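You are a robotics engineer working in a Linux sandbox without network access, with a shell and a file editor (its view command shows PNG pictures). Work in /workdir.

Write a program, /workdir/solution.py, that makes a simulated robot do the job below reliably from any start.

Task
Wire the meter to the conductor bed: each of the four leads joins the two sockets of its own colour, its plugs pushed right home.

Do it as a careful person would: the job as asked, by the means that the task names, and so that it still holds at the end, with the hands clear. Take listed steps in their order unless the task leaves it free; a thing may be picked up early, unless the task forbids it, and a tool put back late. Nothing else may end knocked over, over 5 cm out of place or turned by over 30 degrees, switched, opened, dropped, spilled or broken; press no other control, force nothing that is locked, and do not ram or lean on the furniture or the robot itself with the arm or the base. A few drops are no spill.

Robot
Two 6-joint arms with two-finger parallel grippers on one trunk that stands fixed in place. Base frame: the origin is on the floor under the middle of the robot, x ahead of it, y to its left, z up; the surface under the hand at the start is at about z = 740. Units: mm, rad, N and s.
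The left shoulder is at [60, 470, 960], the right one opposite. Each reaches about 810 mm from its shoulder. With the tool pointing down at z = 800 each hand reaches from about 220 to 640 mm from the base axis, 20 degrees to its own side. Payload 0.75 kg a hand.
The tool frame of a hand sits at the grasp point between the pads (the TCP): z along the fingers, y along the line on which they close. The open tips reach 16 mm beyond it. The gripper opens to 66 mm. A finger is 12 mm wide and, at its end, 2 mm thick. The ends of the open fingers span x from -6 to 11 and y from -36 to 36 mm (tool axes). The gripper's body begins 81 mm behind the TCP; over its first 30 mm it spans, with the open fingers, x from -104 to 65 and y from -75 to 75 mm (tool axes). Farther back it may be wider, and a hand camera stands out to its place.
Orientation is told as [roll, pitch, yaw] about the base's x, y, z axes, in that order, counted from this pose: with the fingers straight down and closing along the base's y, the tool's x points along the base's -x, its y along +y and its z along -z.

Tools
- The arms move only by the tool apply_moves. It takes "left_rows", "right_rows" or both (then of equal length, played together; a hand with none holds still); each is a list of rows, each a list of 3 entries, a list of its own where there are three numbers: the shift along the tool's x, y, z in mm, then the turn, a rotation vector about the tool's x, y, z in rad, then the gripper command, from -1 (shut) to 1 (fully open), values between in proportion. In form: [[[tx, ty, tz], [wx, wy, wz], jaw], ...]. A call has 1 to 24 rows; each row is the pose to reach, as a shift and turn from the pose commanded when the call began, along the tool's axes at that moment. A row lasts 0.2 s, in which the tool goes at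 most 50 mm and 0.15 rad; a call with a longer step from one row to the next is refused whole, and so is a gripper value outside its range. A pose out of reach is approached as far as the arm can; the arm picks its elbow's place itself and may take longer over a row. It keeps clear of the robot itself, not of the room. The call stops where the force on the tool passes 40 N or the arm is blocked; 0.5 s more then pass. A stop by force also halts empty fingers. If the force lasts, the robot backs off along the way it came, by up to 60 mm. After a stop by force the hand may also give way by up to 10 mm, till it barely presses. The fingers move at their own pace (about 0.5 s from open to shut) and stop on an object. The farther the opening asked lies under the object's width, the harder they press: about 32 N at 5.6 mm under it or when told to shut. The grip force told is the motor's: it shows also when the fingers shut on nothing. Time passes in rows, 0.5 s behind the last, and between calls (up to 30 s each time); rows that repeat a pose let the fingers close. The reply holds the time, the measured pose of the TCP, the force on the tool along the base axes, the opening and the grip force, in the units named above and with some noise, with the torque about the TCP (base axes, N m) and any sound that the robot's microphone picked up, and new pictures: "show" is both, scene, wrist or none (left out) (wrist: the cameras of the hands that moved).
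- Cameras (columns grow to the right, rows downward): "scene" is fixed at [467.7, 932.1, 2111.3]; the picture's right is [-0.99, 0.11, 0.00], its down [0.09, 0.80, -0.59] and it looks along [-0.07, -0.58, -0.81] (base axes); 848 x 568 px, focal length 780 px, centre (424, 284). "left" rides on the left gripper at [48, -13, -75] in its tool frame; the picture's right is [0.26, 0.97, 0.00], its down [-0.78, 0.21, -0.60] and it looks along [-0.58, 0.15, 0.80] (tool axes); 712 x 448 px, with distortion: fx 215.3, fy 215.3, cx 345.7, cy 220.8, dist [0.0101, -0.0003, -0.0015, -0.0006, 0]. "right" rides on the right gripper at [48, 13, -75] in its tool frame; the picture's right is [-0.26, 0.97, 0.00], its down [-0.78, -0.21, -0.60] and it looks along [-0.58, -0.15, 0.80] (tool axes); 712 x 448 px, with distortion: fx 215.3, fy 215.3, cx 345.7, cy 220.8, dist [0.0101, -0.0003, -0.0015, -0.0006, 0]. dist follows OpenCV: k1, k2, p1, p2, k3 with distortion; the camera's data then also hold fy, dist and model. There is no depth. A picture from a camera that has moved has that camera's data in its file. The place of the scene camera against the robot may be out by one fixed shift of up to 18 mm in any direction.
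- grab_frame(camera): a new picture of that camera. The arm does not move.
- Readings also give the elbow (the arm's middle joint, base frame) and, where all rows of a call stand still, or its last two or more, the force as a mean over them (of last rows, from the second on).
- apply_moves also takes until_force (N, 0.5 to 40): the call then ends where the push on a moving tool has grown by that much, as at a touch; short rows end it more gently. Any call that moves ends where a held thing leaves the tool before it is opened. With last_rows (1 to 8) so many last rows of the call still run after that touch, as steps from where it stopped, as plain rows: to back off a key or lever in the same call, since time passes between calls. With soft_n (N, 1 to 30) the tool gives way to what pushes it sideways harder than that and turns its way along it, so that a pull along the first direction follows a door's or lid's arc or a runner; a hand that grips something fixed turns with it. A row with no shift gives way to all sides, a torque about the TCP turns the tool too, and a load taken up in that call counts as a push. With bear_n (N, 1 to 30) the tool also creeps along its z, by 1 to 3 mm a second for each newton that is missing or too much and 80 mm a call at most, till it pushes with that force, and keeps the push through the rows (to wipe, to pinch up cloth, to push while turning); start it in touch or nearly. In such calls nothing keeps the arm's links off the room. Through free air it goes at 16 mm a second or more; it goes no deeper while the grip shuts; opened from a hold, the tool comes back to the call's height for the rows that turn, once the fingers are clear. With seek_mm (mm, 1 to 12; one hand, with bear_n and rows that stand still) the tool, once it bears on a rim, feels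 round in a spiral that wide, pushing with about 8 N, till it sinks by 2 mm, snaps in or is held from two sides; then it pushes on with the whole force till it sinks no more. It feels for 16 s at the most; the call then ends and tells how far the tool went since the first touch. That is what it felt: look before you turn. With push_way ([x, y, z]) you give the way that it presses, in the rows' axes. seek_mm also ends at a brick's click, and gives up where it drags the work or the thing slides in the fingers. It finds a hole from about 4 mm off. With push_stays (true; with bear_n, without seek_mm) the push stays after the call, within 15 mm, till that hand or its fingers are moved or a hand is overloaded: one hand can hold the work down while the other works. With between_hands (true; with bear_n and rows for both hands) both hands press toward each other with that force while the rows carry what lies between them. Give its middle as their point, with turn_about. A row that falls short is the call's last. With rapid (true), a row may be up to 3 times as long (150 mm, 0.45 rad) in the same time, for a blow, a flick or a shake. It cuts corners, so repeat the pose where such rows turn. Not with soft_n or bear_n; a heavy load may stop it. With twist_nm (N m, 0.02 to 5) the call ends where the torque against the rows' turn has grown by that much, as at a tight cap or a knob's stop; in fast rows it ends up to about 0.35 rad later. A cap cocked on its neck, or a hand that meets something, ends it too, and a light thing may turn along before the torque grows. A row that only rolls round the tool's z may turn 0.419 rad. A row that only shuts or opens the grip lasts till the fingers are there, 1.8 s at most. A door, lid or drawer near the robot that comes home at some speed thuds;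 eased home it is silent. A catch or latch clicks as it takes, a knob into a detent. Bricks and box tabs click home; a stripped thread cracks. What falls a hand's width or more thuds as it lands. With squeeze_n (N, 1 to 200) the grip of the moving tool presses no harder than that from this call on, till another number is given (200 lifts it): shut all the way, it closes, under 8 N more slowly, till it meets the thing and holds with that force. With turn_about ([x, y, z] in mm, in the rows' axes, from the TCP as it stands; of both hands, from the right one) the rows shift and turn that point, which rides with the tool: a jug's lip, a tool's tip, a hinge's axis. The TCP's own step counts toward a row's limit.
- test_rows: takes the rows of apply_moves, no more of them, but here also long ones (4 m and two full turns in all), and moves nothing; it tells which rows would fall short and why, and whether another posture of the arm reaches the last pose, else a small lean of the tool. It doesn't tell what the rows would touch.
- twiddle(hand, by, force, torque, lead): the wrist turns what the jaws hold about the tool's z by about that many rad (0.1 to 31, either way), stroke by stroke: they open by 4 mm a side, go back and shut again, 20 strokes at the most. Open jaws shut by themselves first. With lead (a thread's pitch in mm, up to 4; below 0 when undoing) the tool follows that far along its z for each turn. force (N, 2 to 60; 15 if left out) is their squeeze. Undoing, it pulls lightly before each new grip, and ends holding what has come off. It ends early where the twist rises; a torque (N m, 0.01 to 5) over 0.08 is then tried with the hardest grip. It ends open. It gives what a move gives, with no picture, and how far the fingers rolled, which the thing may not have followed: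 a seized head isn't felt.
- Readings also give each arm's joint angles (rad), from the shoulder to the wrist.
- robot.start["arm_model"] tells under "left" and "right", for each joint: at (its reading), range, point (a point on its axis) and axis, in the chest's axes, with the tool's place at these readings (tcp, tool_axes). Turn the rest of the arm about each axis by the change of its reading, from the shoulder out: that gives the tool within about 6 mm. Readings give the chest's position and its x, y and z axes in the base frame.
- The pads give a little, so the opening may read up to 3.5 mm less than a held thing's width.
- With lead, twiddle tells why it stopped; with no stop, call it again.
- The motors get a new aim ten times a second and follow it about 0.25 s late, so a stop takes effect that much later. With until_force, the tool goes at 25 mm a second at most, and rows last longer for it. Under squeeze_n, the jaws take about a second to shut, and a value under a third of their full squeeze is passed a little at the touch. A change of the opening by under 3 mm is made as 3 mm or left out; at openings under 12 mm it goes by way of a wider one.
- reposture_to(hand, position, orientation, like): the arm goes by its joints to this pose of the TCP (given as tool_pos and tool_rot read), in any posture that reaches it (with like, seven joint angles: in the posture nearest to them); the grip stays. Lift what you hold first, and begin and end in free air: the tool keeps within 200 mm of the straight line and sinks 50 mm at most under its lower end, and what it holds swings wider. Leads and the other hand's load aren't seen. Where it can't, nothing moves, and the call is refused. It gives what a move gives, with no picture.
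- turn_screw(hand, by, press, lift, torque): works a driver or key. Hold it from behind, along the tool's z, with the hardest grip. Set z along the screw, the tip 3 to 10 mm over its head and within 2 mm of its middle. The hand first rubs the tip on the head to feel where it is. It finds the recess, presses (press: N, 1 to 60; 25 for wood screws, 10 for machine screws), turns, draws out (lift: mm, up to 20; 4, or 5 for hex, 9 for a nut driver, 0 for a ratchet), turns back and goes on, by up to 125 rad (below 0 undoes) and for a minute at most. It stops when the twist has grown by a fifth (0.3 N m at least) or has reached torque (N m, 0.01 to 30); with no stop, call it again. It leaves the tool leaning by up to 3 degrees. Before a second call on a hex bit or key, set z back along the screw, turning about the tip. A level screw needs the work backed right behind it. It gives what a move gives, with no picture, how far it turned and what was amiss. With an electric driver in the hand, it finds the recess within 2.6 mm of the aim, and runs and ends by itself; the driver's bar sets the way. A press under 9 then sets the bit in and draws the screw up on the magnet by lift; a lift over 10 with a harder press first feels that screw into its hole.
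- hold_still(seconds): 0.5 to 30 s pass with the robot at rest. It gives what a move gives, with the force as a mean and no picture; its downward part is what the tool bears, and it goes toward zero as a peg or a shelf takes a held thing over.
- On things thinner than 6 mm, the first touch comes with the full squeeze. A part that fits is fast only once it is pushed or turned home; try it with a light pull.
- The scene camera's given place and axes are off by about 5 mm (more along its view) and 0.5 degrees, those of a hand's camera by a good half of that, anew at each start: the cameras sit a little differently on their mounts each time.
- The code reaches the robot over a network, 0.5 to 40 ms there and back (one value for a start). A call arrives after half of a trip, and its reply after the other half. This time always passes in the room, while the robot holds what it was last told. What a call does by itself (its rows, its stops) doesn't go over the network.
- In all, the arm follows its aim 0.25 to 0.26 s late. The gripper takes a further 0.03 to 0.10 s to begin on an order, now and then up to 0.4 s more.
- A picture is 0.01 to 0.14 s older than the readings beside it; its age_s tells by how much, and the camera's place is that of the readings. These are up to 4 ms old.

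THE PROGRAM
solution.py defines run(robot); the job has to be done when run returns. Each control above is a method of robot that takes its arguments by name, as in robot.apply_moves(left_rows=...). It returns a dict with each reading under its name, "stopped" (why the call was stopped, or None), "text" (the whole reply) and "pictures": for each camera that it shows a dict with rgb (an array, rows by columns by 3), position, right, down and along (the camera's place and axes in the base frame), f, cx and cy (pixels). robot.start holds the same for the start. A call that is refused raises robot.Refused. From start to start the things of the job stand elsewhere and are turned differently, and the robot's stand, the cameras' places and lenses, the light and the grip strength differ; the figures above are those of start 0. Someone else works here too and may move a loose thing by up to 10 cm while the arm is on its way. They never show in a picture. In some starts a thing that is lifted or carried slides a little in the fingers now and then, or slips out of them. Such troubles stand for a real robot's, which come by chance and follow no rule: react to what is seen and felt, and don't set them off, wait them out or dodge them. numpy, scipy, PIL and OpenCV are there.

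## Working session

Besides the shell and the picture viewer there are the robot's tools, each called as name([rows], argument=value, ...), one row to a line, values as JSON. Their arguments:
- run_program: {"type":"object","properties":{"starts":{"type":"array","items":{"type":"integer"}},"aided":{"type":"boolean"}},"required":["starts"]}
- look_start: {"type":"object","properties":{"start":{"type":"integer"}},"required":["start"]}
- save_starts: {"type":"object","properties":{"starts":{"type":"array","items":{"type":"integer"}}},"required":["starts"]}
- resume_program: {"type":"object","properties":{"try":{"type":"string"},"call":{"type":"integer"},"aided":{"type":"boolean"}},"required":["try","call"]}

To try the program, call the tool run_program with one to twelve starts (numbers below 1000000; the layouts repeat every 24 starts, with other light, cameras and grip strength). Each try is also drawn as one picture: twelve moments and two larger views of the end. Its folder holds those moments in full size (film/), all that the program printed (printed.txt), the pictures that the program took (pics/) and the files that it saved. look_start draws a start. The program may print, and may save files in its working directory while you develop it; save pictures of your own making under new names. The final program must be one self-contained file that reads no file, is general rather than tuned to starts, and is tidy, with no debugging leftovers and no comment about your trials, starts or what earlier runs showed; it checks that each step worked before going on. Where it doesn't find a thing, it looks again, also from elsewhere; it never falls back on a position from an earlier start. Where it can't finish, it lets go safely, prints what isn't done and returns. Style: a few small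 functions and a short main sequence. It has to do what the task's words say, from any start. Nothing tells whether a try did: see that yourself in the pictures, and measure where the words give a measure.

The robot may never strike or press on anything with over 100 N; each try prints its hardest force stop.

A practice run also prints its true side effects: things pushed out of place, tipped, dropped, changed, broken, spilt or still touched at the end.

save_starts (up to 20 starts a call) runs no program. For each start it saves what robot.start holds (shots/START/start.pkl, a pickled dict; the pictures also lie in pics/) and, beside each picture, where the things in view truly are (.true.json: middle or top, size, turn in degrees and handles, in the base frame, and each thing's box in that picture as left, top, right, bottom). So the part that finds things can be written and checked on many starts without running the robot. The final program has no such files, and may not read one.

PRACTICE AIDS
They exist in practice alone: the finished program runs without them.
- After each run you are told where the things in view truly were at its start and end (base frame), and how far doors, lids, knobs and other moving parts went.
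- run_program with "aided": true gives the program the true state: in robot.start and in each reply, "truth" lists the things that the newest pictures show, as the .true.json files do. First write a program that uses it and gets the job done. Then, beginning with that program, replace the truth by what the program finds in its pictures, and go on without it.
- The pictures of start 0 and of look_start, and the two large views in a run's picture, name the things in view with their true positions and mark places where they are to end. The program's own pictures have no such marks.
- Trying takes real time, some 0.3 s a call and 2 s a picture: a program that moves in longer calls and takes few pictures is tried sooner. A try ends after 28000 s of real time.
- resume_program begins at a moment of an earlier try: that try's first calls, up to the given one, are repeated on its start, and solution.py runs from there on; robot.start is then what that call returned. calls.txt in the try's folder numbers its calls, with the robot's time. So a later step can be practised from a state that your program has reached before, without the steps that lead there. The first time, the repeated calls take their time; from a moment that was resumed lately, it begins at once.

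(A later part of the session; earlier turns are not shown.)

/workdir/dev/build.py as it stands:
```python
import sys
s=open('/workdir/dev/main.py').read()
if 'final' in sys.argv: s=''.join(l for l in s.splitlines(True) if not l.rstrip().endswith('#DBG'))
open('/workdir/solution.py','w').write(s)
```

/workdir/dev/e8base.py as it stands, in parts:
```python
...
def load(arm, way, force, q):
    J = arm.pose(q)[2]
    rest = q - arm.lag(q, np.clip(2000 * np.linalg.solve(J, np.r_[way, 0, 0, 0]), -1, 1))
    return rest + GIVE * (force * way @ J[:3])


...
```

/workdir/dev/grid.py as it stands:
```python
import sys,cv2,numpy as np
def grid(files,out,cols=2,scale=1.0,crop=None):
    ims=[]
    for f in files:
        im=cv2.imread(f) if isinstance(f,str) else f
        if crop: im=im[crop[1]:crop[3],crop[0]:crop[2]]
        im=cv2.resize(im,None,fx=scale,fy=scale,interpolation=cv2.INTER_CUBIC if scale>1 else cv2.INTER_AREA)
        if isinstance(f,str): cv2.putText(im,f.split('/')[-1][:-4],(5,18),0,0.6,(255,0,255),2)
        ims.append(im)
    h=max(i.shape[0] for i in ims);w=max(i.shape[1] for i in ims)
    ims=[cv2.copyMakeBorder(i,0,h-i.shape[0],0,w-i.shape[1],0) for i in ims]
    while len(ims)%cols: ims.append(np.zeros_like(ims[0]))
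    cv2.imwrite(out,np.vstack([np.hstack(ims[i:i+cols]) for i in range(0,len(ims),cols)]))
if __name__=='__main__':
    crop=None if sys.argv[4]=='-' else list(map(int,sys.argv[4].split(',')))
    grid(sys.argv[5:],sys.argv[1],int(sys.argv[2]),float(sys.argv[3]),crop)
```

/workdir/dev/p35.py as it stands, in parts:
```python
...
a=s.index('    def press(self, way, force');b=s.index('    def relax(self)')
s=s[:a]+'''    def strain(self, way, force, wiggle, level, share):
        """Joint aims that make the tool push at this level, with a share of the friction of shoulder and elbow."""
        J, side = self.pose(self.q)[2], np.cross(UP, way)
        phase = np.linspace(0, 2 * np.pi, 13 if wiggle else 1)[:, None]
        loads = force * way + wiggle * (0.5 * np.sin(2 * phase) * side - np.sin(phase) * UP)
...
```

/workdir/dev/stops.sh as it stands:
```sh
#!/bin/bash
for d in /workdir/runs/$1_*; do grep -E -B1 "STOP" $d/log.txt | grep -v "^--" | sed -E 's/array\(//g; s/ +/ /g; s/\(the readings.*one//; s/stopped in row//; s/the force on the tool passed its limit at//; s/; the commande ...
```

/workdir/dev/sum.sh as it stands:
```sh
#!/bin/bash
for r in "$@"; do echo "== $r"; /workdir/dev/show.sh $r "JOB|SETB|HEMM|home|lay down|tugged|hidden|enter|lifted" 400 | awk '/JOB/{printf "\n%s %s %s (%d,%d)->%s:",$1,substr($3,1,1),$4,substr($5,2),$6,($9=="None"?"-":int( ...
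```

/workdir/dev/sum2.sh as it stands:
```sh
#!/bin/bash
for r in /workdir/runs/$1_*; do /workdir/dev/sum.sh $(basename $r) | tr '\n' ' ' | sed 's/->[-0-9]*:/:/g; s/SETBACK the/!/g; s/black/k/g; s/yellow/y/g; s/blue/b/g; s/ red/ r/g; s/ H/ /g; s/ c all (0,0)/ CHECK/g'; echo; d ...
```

```bash
cd /workdir && dev/sum2.sh 054; for s in 262 286 310 334; do echo == $s; grep -E "JOB|SETBACK|HEMMED|Not done" runs/054_start$s/printed.txt | cut -c1-140; done; dev/stops.sh 054 | cut -c1-170
```

```text
== 054_start262  55 r y (295,-203): e T 115 l r (294,63): e T 172 l r (467,22): e T 231 r k (474,-97): e T 292 r k (378,-107): e T 352 r y (421,-203): EM^^^^ ! plug has shifted in the fingers; 422 r y (333,-208): e T 471 r y (368,-189): lay 499 l y (356,-102): e T 559 l b (423,87): lay 591 r b (431,-54): e T F F F 753 l b (531,44): EM^^^^ e T 844 r b (473,-237): e T 888 CHECK: F F F F F F F F 
== 054_start286  55 r y (292,-202): e T 115 l r (297,48): e T 175 l r (468,30): e T 230 r k (471,-99): ! move was stopped; 270 r y (420,-211): lay 298 r y (375,-142): lay 329 l y (370,-79): e T 382 r k (414,-113): e T 442 r k (457,-85): e e F T 532 l b (470,78): lay 571 r b (406,46): EM 618 r b (344,-2): e T 693 l b (427,42): EM^^^^ e e T 806 r b (380,-171): e T 847 CHECK: F F F F F F F F 
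== 054_start310  54 r y (290,-203): e T 114 l r (298,50): e T 174 l r (469,25): e T 224 r k (463,-92): e T 291 r k (417,-99): e F T 361 r y (398,-166): lay 390 l y (421,-93): e T 445 l b (475,72): lay 478 r b (386,-34): e T 562 r b (421,51): ! plug is not where it was seen; 609 l b (421,52): ! plug is not where it was seen; 633 r b (417,38): EM^^^^ e T 709 r b (369,-163): e T 753 CHECK: F F F F F F F F 
== 054_start334  56 r y (294,-202): e e T 140 l r (297,50): e T 201 l r (472,30): e T 255 r k (477,-96): e T 321 r k (381,-104): e T 375 r y (418,-167): lay 407 l y (381,-126): e T 464 l b (478,79): lay 503 r b (384,-49): ! move was stopped; 532 r b (362,-21): lay 563 r b (317,-46): e T 614 r b (414,15): EM^^^^ e T 702 r b (377,-172): e T 742 CHECK: F F F F F F F F 
== 262
== 286
== 310
== 334
262 707 STOP  7 (right hand):  40 N  [501.5 -69.2 795.9] | 709 STOP  5 (right hand):  40 N  [501.5 -69.2 796. ]
262 953 inspect right yellow [524.56 -19.79 784.31] seated [522.16 -20.39 785.16 -0.02 0. 2.97 1. 0 | 962 STOP  17 (right hand):  40 N  [499. -21.4 795.6]
286 254 shut [2.3 1.2 3.3] 12.2 25.9 | 257 STOP  4 (right hand): the held thing left the tool [ 424.1 -121.4 818.5]
334 517 shut [ 0.4 0.8 -3.15] 12.0 33.0 | 521 STOP  4 (right hand): the held thing left the tool [349.2 5.2 817.3]
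```

```bash
cd /workdir && cp dev/main.py dev/main_055.py && python3 dev/build.py final && cp solution.py dev/solution_055.py && diff dev/solution_053.py solution.py; awk 'length>120' solution.py | wc -l; grep -nE "DBG|truth|open\(|log\(" solution.py; python3 -c "import solution"
```

```text
733a734,741
> def drop_zone(arm, plug, socket, attempts):
>     """The values of y between which to lay a plug down: near by, or for the other arm and farther over each time."""
>     if socket:
>         return arm.sign * np.clip(arm.sign * plug.at[1], 70, 250) + np.array([-80, 80])
>     before = sum(taker is arm and other.colour == plug.colour for taker, other in attempts)
>     return -arm.sign * 25 * min(before, 2) + np.array([-30, 30])
> 
> 
1262,1263c1270,1271
<         seen, side = sum(views.values(), []), arm.sign * np.clip(arm.sign * plug.at[1], 70, 250)
<         spot = clear_spot(seen, sockets, plug.at, (side - 80, side + 80) if socket else (-30, 30))
---
>         seen = sum(views.values(), [])
>         spot = clear_spot(seen, sockets, plug.at, drop_zone(arm, plug, socket, attempts))
0
283:        tint = -0.35 * np.log(0.02 - tint)  # sets the plug off against its own shadow
```

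run_program(starts=[263,264,265,266,267,268,269,270,271,272,273,274])

```text
start 263: the program ran to its end; ended at 708 s after 332 calls; force stops 0; side effects: none; picture: runs/055_start263/film.png
truly, at the start (base frame, mm): blue meter lead middle [368.0, 273.0, 743.0]; blue banana plug middle [390.0, 112.0, 746.0], turned 19.0 degrees; blue banana plug middle [447.0, 135.0, 746.0], turned 24.0 degrees; red meter lead middle [352.0, 296.0, 745.0]; red banana plug middle [273.0, 157.0, 746.0], turned -17.0 degrees; red banana plug middle [320.0, 142.0, 746.0], turned -106.0 degrees; black meter lead middle [305.0, -250.0, 743.0]; black banana plug middle [359.0, -100.0, 746.0], turned -75.0 degrees; black banana plug middle [406.0, -127.0, 746.0], turned -162.0 degrees; yellow meter lead middle [272.0, -140.0, 743.0]; yellow banana plug middle [315.0, 13.0, 746.0], turned -90.0 degrees; yellow banana plug middle [364.0, -10.0, 746.0], turned -55.0 degrees
truly, at the end (base frame, mm): blue meter lead middle [447.0, -46.0, 780.0]; blue banana plug middle [517.0, -230.0, 782.0], turned 90.0 degrees; blue banana plug middle [517.0, -25.0, 782.0], turned 90.0 degrees; red meter lead middle [434.0, 161.0, 776.0]; red banana plug middle [517.0, 330.0, 782.0], turned -93.0 degrees; red banana plug middle [517.0, 75.0, 782.0], turned 90.0 degrees; black meter lead middle [376.0, -206.0, 756.0]; black banana plug middle [517.0, -75.0, 782.0], turned -90.0 degrees; black banana plug middle [517.0, -330.0, 782.0], turned 89.0 degrees; yellow meter lead middle [372.0, 128.0, 757.0]; yellow banana plug middle [517.0, 230.0, 782.0], turned 91.0 degrees; yellow banana plug middle [517.0, 25.0, 782.0], turned 90.0 degrees

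start 264: the program ran to its end; ended at 790 s after 393 calls; force stops 1, the hardest at 40 N; side effects: none; picture: runs/055_start264/film.png
truly, at the start (base frame, mm): blue meter lead middle [406.0, 169.0, 743.0]; blue banana plug middle [389.0, 11.0, 746.0], turned 97.0 degrees; blue banana plug middle [443.0, 14.0, 746.0], turned 143.0 degrees; red meter lead middle [227.0, 230.0, 743.0]; red banana plug middle [222.0, 70.0, 746.0], turned 69.0 degrees; red banana plug middle [276.0, 78.0, 746.0], turned 88.0 degrees; black meter lead middle [337.0, -324.0, 744.0]; black banana plug middle [412.0, -182.0, 746.0], turned 54.0 degrees; black banana plug middle [453.0, -215.0, 746.0], turned -171.0 degrees; yellow meter lead middle [335.0, -230.0, 744.0]; yellow banana plug middle [249.0, -94.0, 746.0], turned -153.0 degrees; yellow banana plug middle [300.0, -77.0, 746.0], turned -158.0 degrees
truly, at the end (base frame, mm): blue meter lead middle [371.0, -121.0, 756.0]; blue banana plug middle [517.0, -25.0, 782.0], turned 91.0 degrees; red meter lead middle [377.0, 206.0, 755.0]; red banana plug middle [517.0, 75.0, 782.0], turned 114.0 degrees; red banana plug middle [517.0, 330.0, 782.0], turned -91.0 degrees; black meter lead middle [377.0, -207.0, 755.0]; black banana plug middle [517.0, -75.0, 782.0], turned 103.0 degrees; black banana plug middle [517.0, -330.0, 782.0], turned 91.0 degrees; yellow meter lead middle [372.0, 130.0, 766.0]; yellow banana plug middle [517.0, 25.0, 782.0], turned -91.0 degrees; yellow banana plug middle [517.0, 230.0, 782.0], turned -90.0 degrees

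start 265: the program ran to its end; ended at 745 s after 379 calls; force stops 1, the hardest at 58 N; side effects: none; picture: runs/055_start265/film.png
truly, at the start (base frame, mm): blue meter lead middle [289.0, 219.0, 747.0]; blue banana plug middle [351.0, 76.0, 746.0], turned -44.0 degrees; blue banana plug middle [396.0, 105.0, 746.0], turned 179.0 degrees; red meter lead middle [333.0, 289.0, 743.0]; red banana plug middle [245.0, 155.0, 746.0], turned 38.0 degrees; red banana plug middle [295.0, 134.0, 746.0], turned 131.0 degrees; black meter lead middle [433.0, -275.0, 743.0]; black banana plug middle [353.0, -148.0, 746.0], turned -3.0 degrees; black banana plug middle [397.0, -116.0, 746.0], turned -102.0 degrees; yellow meter lead middle [234.0, -146.0, 743.0]; yellow banana plug middle [247.0, 13.0, 746.0], turned -78.0 degrees; yellow banana plug middle [299.0, -1.0, 746.0], turned -44.0 degrees
truly, at the end (base frame, mm): blue meter lead middle [335.0, -40.0, 754.0]; blue banana plug middle [467.0, -180.0, 782.0], turned -114.0 degrees; blue banana plug middle [467.0, 25.0, 782.0], turned -124.0 degrees; red meter lead middle [404.0, 189.0, 764.0]; red banana plug middle [467.0, 380.0, 782.0], turned -92.0 degrees; red banana plug middle [467.0, 125.0, 782.0], turned 91.0 degrees; black meter lead middle [350.0, -153.0, 758.0]; black banana plug middle [467.0, -280.0, 782.0], turned 93.0 degrees; black banana plug middle [467.0, -25.0, 782.0], turned 89.0 degrees; yellow meter lead middle [326.0, 155.0, 753.0]; yellow banana plug middle [467.0, 280.0, 782.0], turned -106.0 degrees; yellow banana plug middle [467.0, 75.0, 782.0], turned -96.0 degrees

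start 266: the program ran to its end; ended at 969 s after 464 calls; force stops 2, the hardest at 40 N; side effects: none; picture: runs/055_start266/film.png
truly, at the start (base frame, mm): blue meter lead middle [362.0, 174.0, 743.0]; blue banana plug middle [391.0, 20.0, 746.0], turned 3.0 degrees; blue banana plug middle [444.0, 35.0, 746.0], turned 110.0 degrees; red meter lead middle [310.0, 139.0, 743.0]; red banana plug middle [230.0, 1.0, 746.0], turned -19.0 degrees; red banana plug middle [280.0, -16.0, 746.0], turned -13.0 degrees; black meter lead middle [419.0, -278.0, 743.0]; black banana plug middle [360.0, -130.0, 746.0], turned -33.0 degrees; black banana plug middle [412.0, -119.0, 746.0], turned -121.0 degrees; yellow meter lead middle [303.0, -247.0, 743.0]; yellow banana plug middle [244.0, -99.0, 746.0], turned -52.0 degrees; yellow banana plug middle [297.0, -88.0, 746.0], turned -18.0 degrees
truly, at the end (base frame, mm): blue meter lead middle [375.0, -106.0, 758.0]; blue banana plug middle [517.0, -25.0, 782.0], turned 90.0 degrees; blue banana plug middle [517.0, -230.0, 782.0], turned 78.0 degrees; red meter lead middle [384.0, 185.0, 774.0]; red banana plug middle [517.0, 330.0, 782.0], turned -92.0 degrees; red banana plug middle [517.0, 75.0, 782.0], turned 103.0 degrees; black meter lead middle [396.0, -158.0, 758.0]; black banana plug middle [517.0, -75.0, 782.0], turned 55.0 degrees; black banana plug middle [517.0, -330.0, 782.0], turned 93.0 degrees; yellow meter lead middle [430.0, 62.0, 767.0]; yellow banana plug middle [517.0, 25.0, 782.0], turned -92.0 degrees; yellow banana plug middle [517.0, 230.0, 782.0], turned 91.0 degrees

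start 267: the program ran to its end; ended at 788 s after 382 calls; force stops 0; side effects: none; picture: runs/055_start267/film.png
truly, at the start (base frame, mm): blue meter lead middle [401.0, 284.0, 743.0]; blue banana plug middle [460.0, 128.0, 746.0], turned 86.0 degrees; blue banana plug middle [502.0, 172.0, 746.0], turned 45.0 degrees; red meter lead middle [387.0, 348.0, 744.0]; red banana plug middle [393.0, 189.0, 746.0], turned -78.0 degrees; red banana plug middle [432.0, 197.0, 746.0], turned -162.0 degrees; black meter lead middle [361.0, -154.0, 743.0]; black banana plug middle [369.0, 9.0, 746.0], turned -69.0 degrees; black banana plug middle [418.0, -15.0, 746.0], turned -169.0 degrees; yellow meter lead middle [278.0, -336.0, 743.0]; yellow banana plug middle [271.0, -177.0, 746.0], turned -71.0 degrees; yellow banana plug middle [324.0, -184.0, 746.0], turned 179.0 degrees
truly, at the end (base frame, mm): blue meter lead middle [371.0, -134.0, 760.0]; blue banana plug middle [517.0, -25.0, 782.0], turned 89.0 degrees; blue banana plug middle [517.0, -230.0, 782.0], turned 66.0 degrees; red meter lead middle [403.0, 204.0, 755.0]; red banana plug middle [517.0, 330.0, 782.0], turned -90.0 degrees; red banana plug middle [517.0, 75.0, 782.0], turned -106.0 degrees; black meter lead middle [473.0, -256.0, 757.0]; black banana plug middle [517.0, -330.0, 782.0], turned 90.0 degrees; black banana plug middle [517.0, -75.0, 782.0], turned -105.0 degrees; yellow meter lead middle [390.0, 123.0, 758.0]; yellow banana plug middle [517.0, 25.0, 782.0], turned -91.0 degrees; yellow banana plug middle [517.0, 230.0, 782.0], turned -101.0 degrees

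start 268: the program ran to its end; ended at 1656 s after 763 calls; force stops 2, the hardest at 40 N; side effects: none; picture: runs/055_start268/film.png
truly, at the start (base frame, mm): blue meter lead middle [401.0, 112.0, 743.0]; blue banana plug middle [378.0, -45.0, 746.0], turned 95.0 degrees; blue banana plug middle [432.0, -44.0, 746.0], turned 140.0 degrees; red meter lead middle [252.0, 223.0, 743.0]; red banana plug middle [299.0, 71.0, 746.0], turned 113.0 degrees; red banana plug middle [347.0, 95.0, 746.0], turned 105.0 degrees; black meter lead middle [415.0, -274.0, 743.0]; black banana plug middle [372.0, -124.0, 746.0], turned -165.0 degrees; black banana plug middle [424.0, -112.0, 746.0], turned -17.0 degrees; yellow meter lead middle [360.0, -335.0, 743.0]; yellow banana plug middle [264.0, -207.0, 746.0], turned -96.0 degrees; yellow banana plug middle [312.0, -184.0, 746.0], turned 114.0 degrees
truly, at the end (base frame, mm): blue meter lead middle [384.0, -153.0, 774.0]; blue banana plug middle [517.0, -75.0, 782.0], turned -90.0 degrees; blue banana plug middle [517.0, -280.0, 782.0], turned -91.0 degrees; red meter lead middle [379.0, 151.0, 754.0]; red banana plug middle [517.0, 25.0, 782.0], turned 93.0 degrees; red banana plug middle [517.0, 280.0, 782.0], turned 107.0 degrees; black meter lead middle [390.0, -264.0, 775.0]; black banana plug middle [517.0, -125.0, 782.0], turned 75.0 degrees; black banana plug middle [517.0, -380.0, 782.0], turned 90.0 degrees; yellow meter lead middle [392.0, 75.0, 756.0]; yellow banana plug middle [517.0, -25.0, 782.0], turned -44.0 degrees; yellow banana plug middle [517.0, 180.0, 782.0], turned -90.0 degrees

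start 269: the program ran to its end; ended at 950 s after 440 calls; force stops 3, the hardest at 40 N; side effects: none; picture: runs/055_start269/film.png
truly, at the start (base frame, mm): blue meter lead middle [409.0, 288.0, 743.0]; blue banana plug middle [441.0, 132.0, 746.0], turned 115.0 degrees; blue banana plug middle [491.0, 152.0, 746.0], turned 161.0 degrees; red meter lead middle [343.0, 135.0, 743.0]; red banana plug middle [267.0, -5.0, 746.0], turned 63.0 degrees; red banana plug middle [318.0, -22.0, 746.0], turned 59.0 degrees; black meter lead middle [465.0, -328.0, 743.0]; black banana plug middle [384.0, -197.0, 746.0], turned 14.0 degrees; black banana plug middle [430.0, -170.0, 746.0], turned -101.0 degrees; yellow meter lead middle [350.0, -196.0, 743.0]; yellow banana plug middle [372.0, -54.0, 746.0], turned -35.0 degrees; yellow banana plug middle [426.0, -53.0, 746.0], turned -120.0 degrees
truly, at the end (base frame, mm): blue meter lead middle [390.0, -172.0, 756.0]; blue banana plug middle [517.0, -75.0, 782.0], turned 171.0 degrees; blue banana plug middle [517.0, -280.0, 782.0], turned 101.0 degrees; red meter lead middle [410.0, 157.0, 757.0]; red banana plug middle [517.0, 280.0, 782.0], turned 91.0 degrees; red banana plug middle [517.0, 25.0, 782.0], turned 93.0 degrees; black meter lead middle [390.0, -257.0, 761.0]; black banana plug middle [517.0, -380.0, 782.0], turned 89.0 degrees; black banana plug middle [517.0, -125.0, 782.0], turned -91.0 degrees; yellow meter lead middle [413.0, 109.0, 756.0]; yellow banana plug middle [517.0, 180.0, 782.0], turned 65.0 degrees; yellow banana plug middle [517.0, -25.0, 782.0], turned -95.0 degrees

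start 270: the program ran to its end; ended at 930 s after 466 calls; force stops 0; side effects: none; picture: runs/055_start270/film.png
truly, at the start (base frame, mm): blue meter lead middle [369.0, 154.0, 743.0]; blue banana plug middle [345.0, -6.0, 746.0], turned 44.0 degrees; blue banana plug middle [395.0, 13.0, 746.0], turned -173.0 degrees; red meter lead middle [393.0, 325.0, 743.0]; red banana plug middle [342.0, 174.0, 746.0], turned 172.0 degrees; red banana plug middle [395.0, 166.0, 746.0], turned 96.0 degrees; black meter lead middle [484.0, -193.0, 743.0]; black banana plug middle [412.0, -67.0, 746.0], turned 15.0 degrees; black banana plug middle [454.0, -33.0, 746.0], turned -108.0 degrees; yellow meter lead middle [249.0, -266.0, 743.0]; yellow banana plug middle [242.0, -107.0, 746.0], turned -71.0 degrees; yellow banana plug middle [296.0, -114.0, 746.0], turned -37.0 degrees
truly, at the end (base frame, mm): blue meter lead middle [392.0, -130.0, 758.0]; blue banana plug middle [517.0, -25.0, 782.0], turned 90.0 degrees; blue banana plug middle [517.0, -230.0, 782.0], turned -142.0 degrees; red meter lead middle [402.0, 199.0, 756.0]; red banana plug middle [517.0, 330.0, 782.0], turned -90.0 degrees; red banana plug middle [517.0, 75.0, 782.0], turned 103.0 degrees; black meter lead middle [407.0, -210.0, 753.0]; black banana plug middle [517.0, -330.0, 782.0], turned -127.0 degrees; black banana plug middle [517.0, -75.0, 782.0], turned -111.0 degrees; yellow meter lead middle [390.0, 125.0, 757.0]; yellow banana plug middle [517.0, 25.0, 782.0], turned -90.0 degrees; yellow banana plug middle [517.0, 230.0, 782.0], turned 97.0 degrees

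start 271: the program ran to its end; ended at 744 s after 359 calls; force stops 5, the hardest at 40 N; side effects: none; picture: runs/055_start271/film.png
truly, at the start (base frame, mm): blue meter lead middle [382.0, 238.0, 743.0]; blue banana plug middle [378.0, 79.0, 746.0], turned 102.0 degrees; blue banana plug middle [431.0, 86.0, 746.0], turned 147.0 degrees; red meter lead middle [240.0, 301.0, 743.0]; red banana plug middle [246.0, 142.0, 746.0], turned 93.0 degrees; red banana plug middle [299.0, 153.0, 746.0], turned 90.0 degrees; black meter lead middle [395.0, -286.0, 743.0]; black banana plug middle [398.0, -127.0, 746.0], turned -56.0 degrees; black banana plug middle [451.0, -137.0, 746.0], turned -144.0 degrees; yellow meter lead middle [276.0, -152.0, 743.0]; yellow banana plug middle [333.0, -4.0, 746.0], turned -95.0 degrees; yellow banana plug middle [379.0, -31.0, 746.0], turned -61.0 degrees
truly, at the end (base frame, mm): blue meter lead middle [400.0, -70.0, 756.0]; blue banana plug middle [517.0, -230.0, 782.0], turned 110.0 degrees; blue banana plug middle [517.0, -25.0, 782.0], turned 90.0 degrees; red meter lead middle [400.0, 204.0, 756.0]; red banana plug middle [517.0, 330.0, 782.0], turned -90.0 degrees; red banana plug middle [517.0, 75.0, 782.0], turned 147.0 degrees; black meter lead middle [377.0, -205.0, 755.0]; black banana plug middle [517.0, -75.0, 782.0], turned 150.0 degrees; black banana plug middle [517.0, -330.0, 782.0], turned 93.0 degrees; yellow meter lead middle [403.0, 95.0, 758.0]; yellow banana plug middle [517.0, 25.0, 782.0], turned -90.0 degrees; yellow banana plug middle [517.0, 229.0, 782.0], turned 111.0 degrees

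start 272: the program ran to its end; ended at 877 s after 412 calls; force stops 0; side effects: none; picture: runs/055_start272/film.png
truly, at the start (base frame, mm): blue meter lead middle [335.0, 156.0, 743.0]; blue banana plug middle [390.0, 7.0, 746.0], turned 106.0 degrees; blue banana plug middle [439.0, 34.0, 746.0], turned 130.0 degrees; red meter lead middle [331.0, 214.0, 745.0]; red banana plug middle [255.0, 70.0, 746.0], turned -108.0 degrees; red banana plug middle [298.0, 64.0, 746.0], turned -112.0 degrees; black meter lead middle [488.0, -305.0, 743.0]; black banana plug middle [454.0, -164.0, 746.0], turned 20.0 degrees; black banana plug middle [505.0, -144.0, 746.0], turned -151.0 degrees; yellow meter lead middle [348.0, -280.0, 743.0]; yellow banana plug middle [256.0, -151.0, 746.0], turned -38.0 degrees; yellow banana plug middle [304.0, -128.0, 746.0], turned -4.0 degrees
truly, at the end (base frame, mm): blue meter lead middle [372.0, -121.0, 756.0]; blue banana plug middle [517.0, -230.0, 782.0], turned -103.0 degrees; blue banana plug middle [517.0, -25.0, 782.0], turned 90.0 degrees; red meter lead middle [402.0, 206.0, 756.0]; red banana plug middle [517.0, 330.0, 782.0], turned -92.0 degrees; red banana plug middle [517.0, 75.0, 782.0], turned 88.0 degrees; black meter lead middle [378.0, -184.0, 756.0]; black banana plug middle [517.0, -75.0, 782.0], turned -91.0 degrees; black banana plug middle [517.0, -330.0, 782.0], turned 90.0 degrees; yellow meter lead middle [390.0, 127.0, 758.0]; yellow banana plug middle [517.0, 25.0, 782.0], turned -91.0 degrees; yellow banana plug middle [517.0, 230.0, 782.0], turned 94.0 degrees

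start 273: the program ran to its end; ended at 873 s after 410 calls; force stops 0; side effects: none; picture: runs/055_start273/film.png
truly, at the start (base frame, mm): blue meter lead middle [500.0, 289.0, 743.0]; blue banana plug middle [450.0, 162.0, 746.0], turned -13.0 degrees; blue banana plug middle [492.0, 128.0, 746.0], turned 132.0 degrees; red meter lead middle [244.0, 251.0, 743.0]; red banana plug middle [253.0, 92.0, 746.0], turned 94.0 degrees; red banana plug middle [306.0, 104.0, 746.0], turned 91.0 degrees; black meter lead middle [483.0, -148.0, 743.0]; black banana plug middle [414.0, -16.0, 746.0], turned 2.0 degrees; black banana plug middle [460.0, 13.0, 746.0], turned -108.0 degrees; yellow meter lead middle [259.0, -225.0, 743.0]; yellow banana plug middle [237.0, -67.0, 746.0], turned -66.0 degrees; yellow banana plug middle [291.0, -69.0, 746.0], turned -32.0 degrees
truly, at the end (base frame, mm): blue meter lead middle [398.0, -104.0, 758.0]; blue banana plug middle [517.0, -25.0, 782.0], turned -91.0 degrees; blue banana plug middle [517.0, -230.0, 782.0], turned -90.0 degrees; red meter lead middle [398.0, 203.0, 756.0]; red banana plug middle [517.0, 330.0, 782.0], turned -103.0 degrees; red banana plug middle [517.0, 75.0, 782.0], turned -96.0 degrees; black meter lead middle [378.0, -194.0, 754.0]; black banana plug middle [517.0, -75.0, 782.0], turned -106.0 degrees; black banana plug middle [517.0, -330.0, 782.0], turned 93.0 degrees; yellow meter lead middle [371.0, 125.0, 755.0]; yellow banana plug middle [517.0, 230.0, 782.0], turned -113.0 degrees; yellow banana plug middle [517.0, 25.0, 782.0], turned -91.0 degrees

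start 274: the program ran to its end; ended at 864 s after 400 calls; force stops 0; side effects: none; picture: runs/055_start274/film.png
truly, at the start (base frame, mm): blue meter lead middle [345.0, 146.0, 743.0]; blue banana plug middle [325.0, -15.0, 746.0], turned 43.0 degrees; blue banana plug middle [374.0, 7.0, 746.0], turned 178.0 degrees; red meter lead middle [291.0, 216.0, 743.0]; red banana plug middle [243.0, 64.0, 746.0], turned 73.0 degrees; red banana plug middle [297.0, 57.0, 746.0], turned 69.0 degrees; black meter lead middle [410.0, -199.0, 743.0]; black banana plug middle [391.0, -90.0, 746.0], turned -9.0 degrees; black banana plug middle [433.0, -56.0, 746.0], turned -64.0 degrees; yellow meter lead middle [351.0, -313.0, 743.0]; yellow banana plug middle [331.0, -156.0, 746.0], turned -66.0 degrees; yellow banana plug middle [385.0, -158.0, 746.0], turned -17.0 degrees
truly, at the end (base frame, mm): blue meter lead middle [418.0, -106.0, 754.0]; blue banana plug middle [517.0, -230.0, 782.0], turned 82.0 degrees; blue banana plug middle [517.0, -25.0, 782.0], turned 90.0 degrees; red meter lead middle [401.0, 205.0, 756.0]; red banana plug middle [517.0, 330.0, 782.0], turned -93.0 degrees; red banana plug middle [517.0, 75.0, 782.0], turned 92.0 degrees; black meter lead middle [411.0, -143.0, 765.0]; black banana plug middle [517.0, -75.0, 782.0], turned 114.0 degrees; black banana plug middle [517.0, -330.0, 782.0], turned 92.0 degrees; yellow meter lead middle [411.0, 56.0, 761.0]; yellow banana plug middle [517.0, 230.0, 782.0], turned 91.0 degrees; yellow banana plug middle [517.0, 25.0, 782.0], turned -92.0 degrees
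```

```bash
cd /workdir && wc -c runs/055_*/printed.txt | tail -13; ls runs/055_start264 runs/055_start264/film; ls runs/055_start264/pics | tail -24 | tr '\n' ' '; cat dev/fpics.py; for s in $(seq 263 274); do echo $s $(grep -ci "left the tool" runs/055_start$s/calls.txt); done; tail -5 runs/055_start264/calls.txt | cut -c1-200
```

```text
0 runs/055_start263/printed.txt
0 runs/055_start264/printed.txt
0 runs/055_start265/printed.txt
0 runs/055_start266/printed.txt
0 runs/055_start267/printed.txt
0 runs/055_start268/printed.txt
0 runs/055_start269/printed.txt
0 runs/055_start270/printed.txt
0 runs/055_start271/printed.txt
0 runs/055_start272/printed.txt
0 runs/055_start273/printed.txt
0 runs/055_start274/printed.txt
0 total
runs/055_start264:
calls.txt
film
film.png
pics
printed.txt
solution.py

runs/055_start264/film:
00_0s.png
01_36s.png
02_66s.png
03_107s.png
04_135s.png
05_196s.png
06_244s.png
07_344s.png
08_427s.png
09_592s.png
10_694s.png
11_790s.png
382_right.json 382_right.png 392_right.json 392_right.png 393_right.json 393_right.png 401_right.json 401_right.png 404_left.json 404_left.png 413_left.json 413_left.png 414_left.json 414_left.png 422_left.json 422_left.png 423_left.json 423_left.png 431_left.json 431_left.png 432_left.json 432_left.png 441_left.json 441_left.png import sys,glob,json,cv2,numpy as np
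sys.path.insert(0,'dev')
from grid import grid
run,a,b,step,cols,scale=sys.argv[1],*map(int,sys.argv[2:6]),float(sys.argv[6])
T={int(l.split()[0]):float(l.split()[1]) for l in open(f'runs/{run}/calls.txt')}
ims=[]
for f in sorted(glob.glob(f'runs/{run}/pics/*.png')):
    n=int(f.split('/')[-1][:3]); t=T.get(n,0)
    if a<=t<=b:
        im=cv2.imread(f)[100:400,150:560].copy(); cv2.putText(im,f"{f.split('/')[-1][:5]} t={t:.0f}",(3,24),0,.9,(255,0,255),2); ims.append(im)
print(len(ims)); grid(ims[::step],'view/a.png',cols,scale)
263 0
264 0
265 0
266 0
267 0
268 0
269 0
270 0
271 0
272 0
273 0
274 0
389 784.1 s apply_moves
390 785.1 s apply_moves
391 787.0 s apply_moves
392 788.9 s apply_moves
393 789.8 s apply_moves
```

View /workdir/runs/055_start264/film.png

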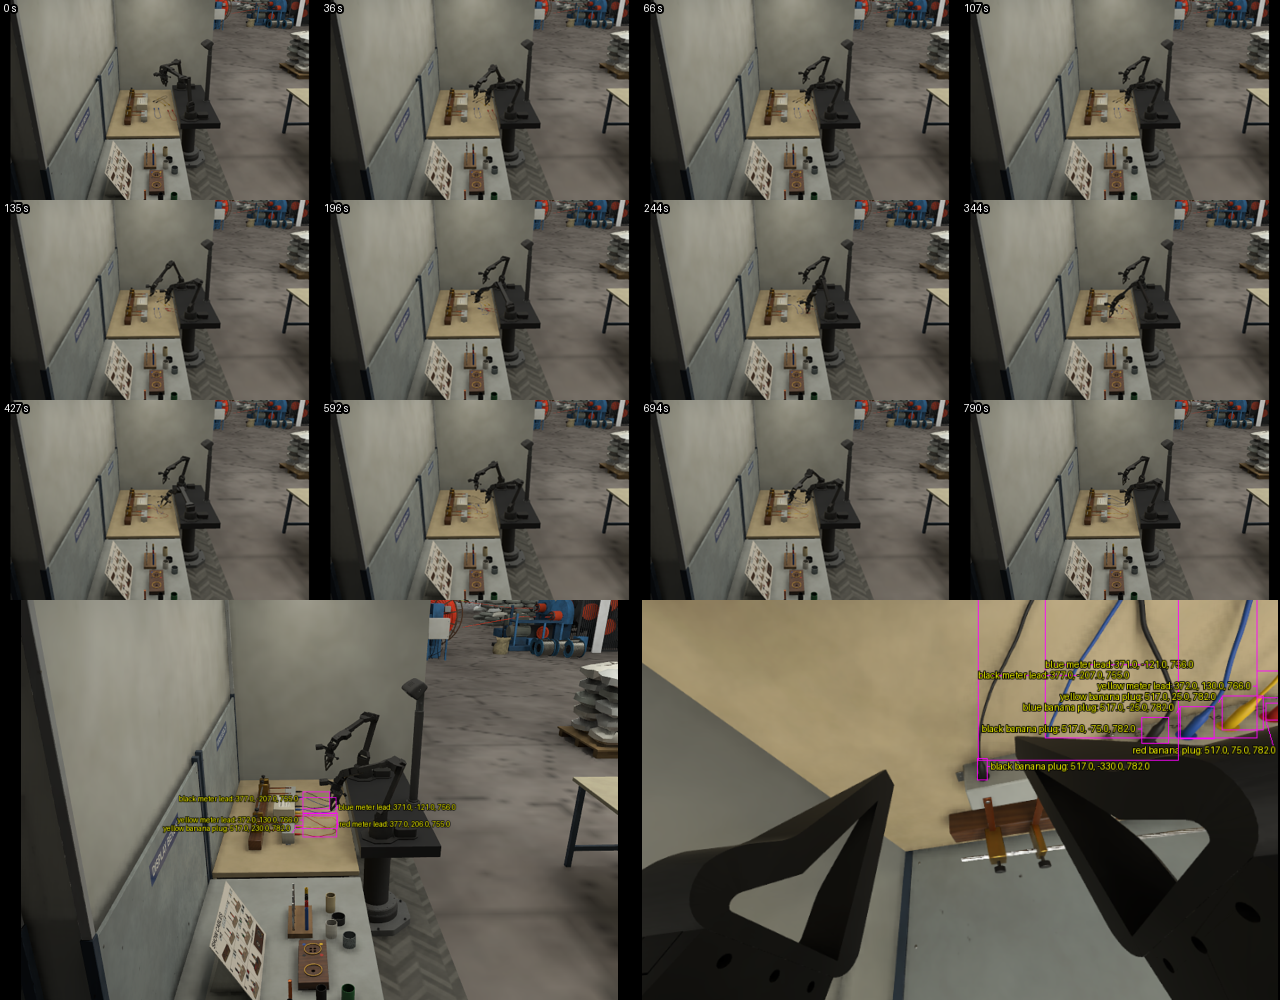

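```bash
cd /workdir && python3 - <<'EOF'
import sys,glob,json,cv2,numpy as np
sys.path.insert(0,'dev')
from grid import grid
fs=sorted(glob.glob('runs/055_start264/pics/*.png'))[-16:]
ims=[]
for f in fs:
    j=json.load(open(f[:-4]+'.json'))
    im=cv2.imread(f)[120:330,230:480].copy()
    cv2.putText(im,f"{f.split('/')[-1][:5]} y={j['position'][1]:.0f}",(3,18),0,.6,(255,0,255),2); ims.append(im)
grid(ims,'view/a.png',4,1.2)
EOF
```

```text
(no output)
```

View /workdir/view/a.png

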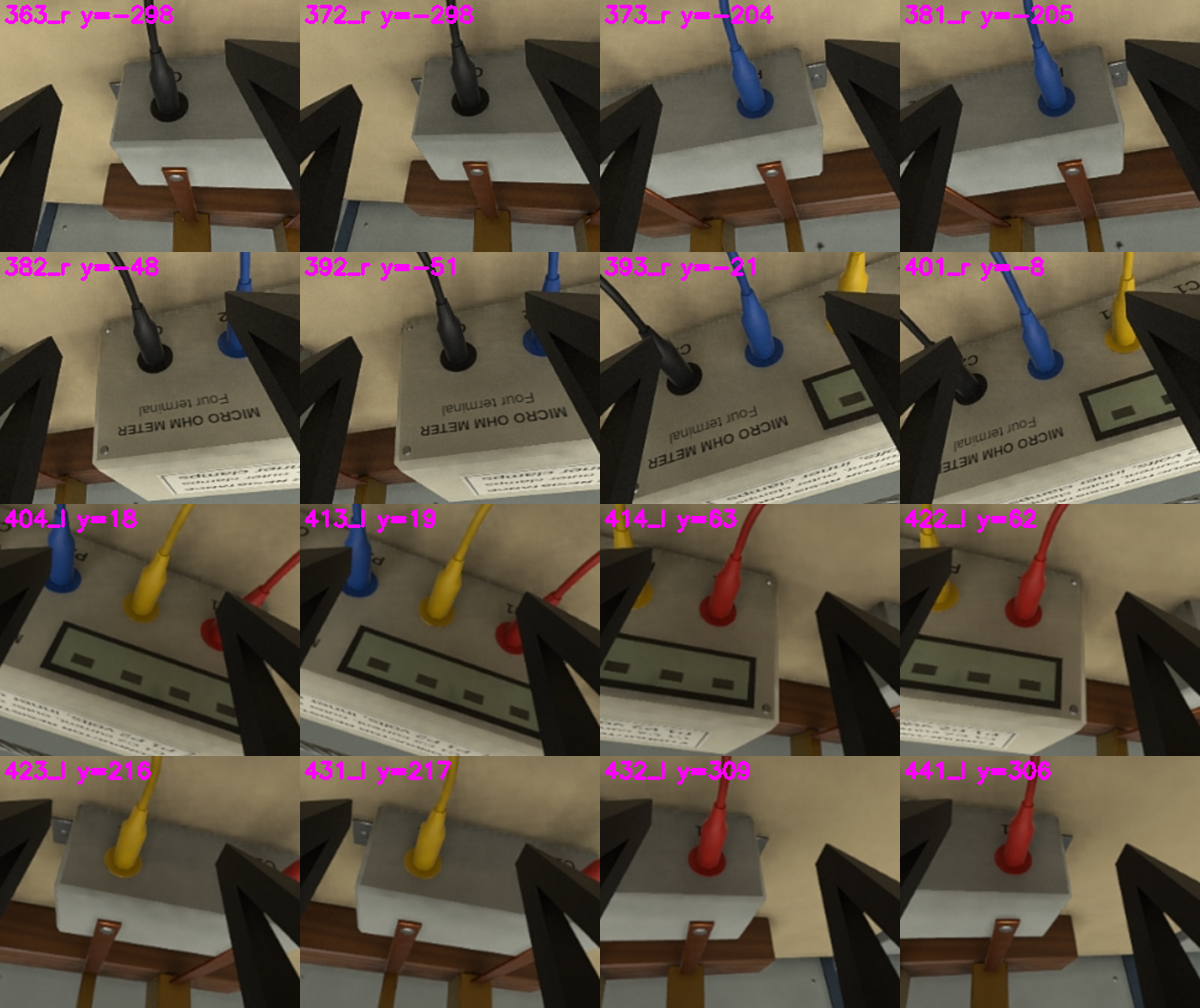

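```bash
cd /workdir && python3 dev/fpics.py 055_start268 50 1520 5 8 0.42
```

```text
213
```

View /workdir/view/a.png

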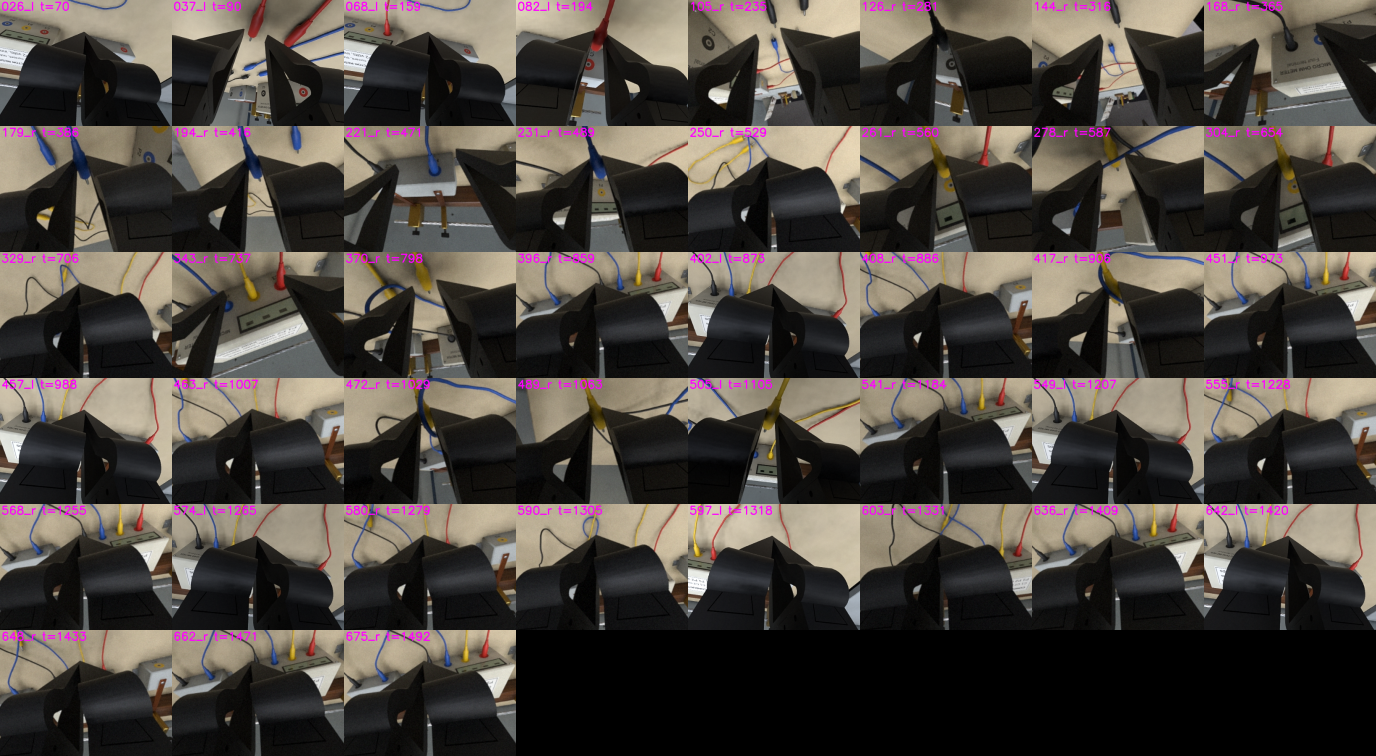

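```bash
cd /workdir && python3 - <<'EOF'
import sys,glob,json,cv2,numpy as np
sys.path.insert(0,'dev')
from grid import grid
run='055_start268'
T={int(l.split()[0]):float(l.split()[1]) for l in open(f'runs/{run}/calls.txt')}
fs=sorted(glob.glob(f'runs/{run}/pics/*.png'))
print(len(fs), len(T))
print(' '.join(f.split('/')[-1][:5]+':%.0f'%T.get(int(f.split('/')[-1][:3]),-1) for f in fs[-90:]))
EOF
sed -n '500,520p' runs/055_start268/calls.txt | tr '\n' ';'; ls runs/055_start268/pics | tail -3; python3 -c "
import json;print(json.load(open(sorted(__import__('glob').glob('/workdir/runs/055_start268/pics/*.json'))[-1])))"
```

```text
263 763
568_r:1255 569_r:1257 571_l:1260 572_l:1262 573_l:1262 574_l:1265 575_l:1267 577_r:1272 578_r:1274 579_r:1276 580_r:1279 581_r:1281 582_r:1284 583_r:1286 589_r:1303 590_r:1305 592_l:1308 593_l:1310 594_l:1311 596_l:1316 597_l:1318 599_r:1322 600_r:1324 601_r:1326 602_r:1329 603_r:1331 604_r:1333 619_r:1364 620_r:1368 634_r:1403 636_r:1409 637_r:1413 639_l:1415 640_l:1418 641_l:1419 642_l:1420 643_l:1423 645_r:1426 646_r:1429 647_r:1431 648_r:1433 649_r:1436 650_r:1438 652_r:1443 656_r:1452 662_r:1471 663_r:1472 664_r:1474 665_r:1475 669_r:1480 675_r:1492 676_r:1494 677_r:1496 692_r:1525 693_r:1526 705_r:1547 707_r:1550 708_r:1552 710_l:1557 711_l:1558 712_l:1560 713_l:1561 714_l:1563 716_r:1566 718_r:1572 719_r:1573 720_r:1575 721_r:1577 723_l:1579 724_l:1581 733_l:1599 736_l:1606 737_l:1608 748_l:1630 751_r:1635 760_r:1651 761_r:1652 769_r:-1 770_r:-1 778_r:-1 779_r:-1 787_r:-1 788_r:-1 796_r:-1 799_l:-1 808_l:-1 809_l:-1 817_l:-1 818_l:-1 826_l:-1
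500 1098.1 s apply_moves;501 1100.1 s apply_moves;502 1101.5 s apply_moves;503 1102.5 s apply_moves;504 1103.6 s apply_moves;505 1104.6 s apply_moves;506 1105.7 s apply_moves;507 1111.0 s apply_moves;508 1111.8 s apply_moves;509 1113.1 s apply_moves;510 1115.1 s apply_moves;511 1118.2 s apply_moves;512 1119.9 s apply_moves;513 1121.9 s apply_moves;514 1125.2 s apply_moves;515 1127.2 s apply_moves;516 1129.6 s apply_moves;517 1131.8 s apply_moves;518 1133.5 s apply_moves;519 1135.5 s apply_moves;520 1138.9 s apply_moves;818_left.png
826_left.json
826_left.png
{'position': [394.1, 263.6, 878.0], 'right': [-0.2229, 0.9703, -0.0939], 'down': [0.5025, 0.1969, 0.8418], 'along': [0.8353, 0.1405, -0.5315], 'f': 215.3, 'cx': 345.7, 'cy': 220.8, 'fy': 215.3, 'dist': [0.0101, -0.0003, -0.0015, -0.0006, 0], 'model': 'radial', 'age_s': 0.027}
```

```bash
cd /workdir && python3 - <<'EOF'
import sys,glob,json,cv2,numpy as np
sys.path.insert(0,'dev')
from grid import grid
run='055_start268'
fs=sorted(glob.glob(f'runs/{run}/pics/*.png'))
sel=[f for f in fs if 325<=int(f.split('/')[-1][:3])<=762]
print(' '.join(f.split('/')[-1][:5] for f in sel))
ims=[]
for f in sel:
    j=json.load(open(f[:-4]+'.json'))
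    if j['position'][2]>950 and j['position'][2]<1100: continue
    im=cv2.imread(f)[30:330,150:560].copy()
    cv2.putText(im,f"{f.split('/')[-1][:5]} {np.int32(j['position'])}",(3,290),0,.8,(255,0,255),2); ims.append(im)
print(len(ims))
grid(ims,'view/a.png',8,0.45)
EOF
```

```text
325_r 327_r 329_r 331_r 333_r 334_r 338_r 343_r 358_r 367_r 368_r 369_r 370_r 375_r 378_r 379_r 394_r 396_r 397_r 399_l 400_l 401_l 402_l 403_l 405_r 406_r 407_r 408_r 409_r 411_r 412_r 413_r 417_r 421_r 436_r 437_r 448_r 451_r 452_r 454_l 455_l 456_l 457_l 458_l 460_r 461_r 462_r 463_r 464_r 465_r 466_r 467_r 472_r 482_r 483_r 484_r 485_r 489_r 496_r 497_r 499_l 500_l 505_l 511_r 526_r 527_r 539_r 541_r 542_r 546_l 547_l 548_l 549_l 550_l 552_r 553_r 554_r 555_r 556_r 557_r 559_r 560_r 568_r 569_r 571_l 572_l 573_l 574_l 575_l 577_r 578_r 579_r 580_r 581_r 582_r 583_r 589_r 590_r 592_l 593_l 594_l 596_l 597_l 599_r 600_r 601_r 602_r 603_r 604_r 619_r 620_r 634_r 636_r 637_r 639_l 640_l 641_l 642_l 643_l 645_r 646_r 647_r 648_r 649_r 650_r 652_r 656_r 662_r 663_r 664_r 665_r 669_r 675_r 676_r 677_r 692_r 693_r 705_r 707_r 708_r 710_l 711_l 712_l 713_l 714_l 716_r 718_r 719_r 720_r 721_r 723_l 724_l 733_l 736_l 737_l 748_l 751_r 760_r 761_r
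63
```

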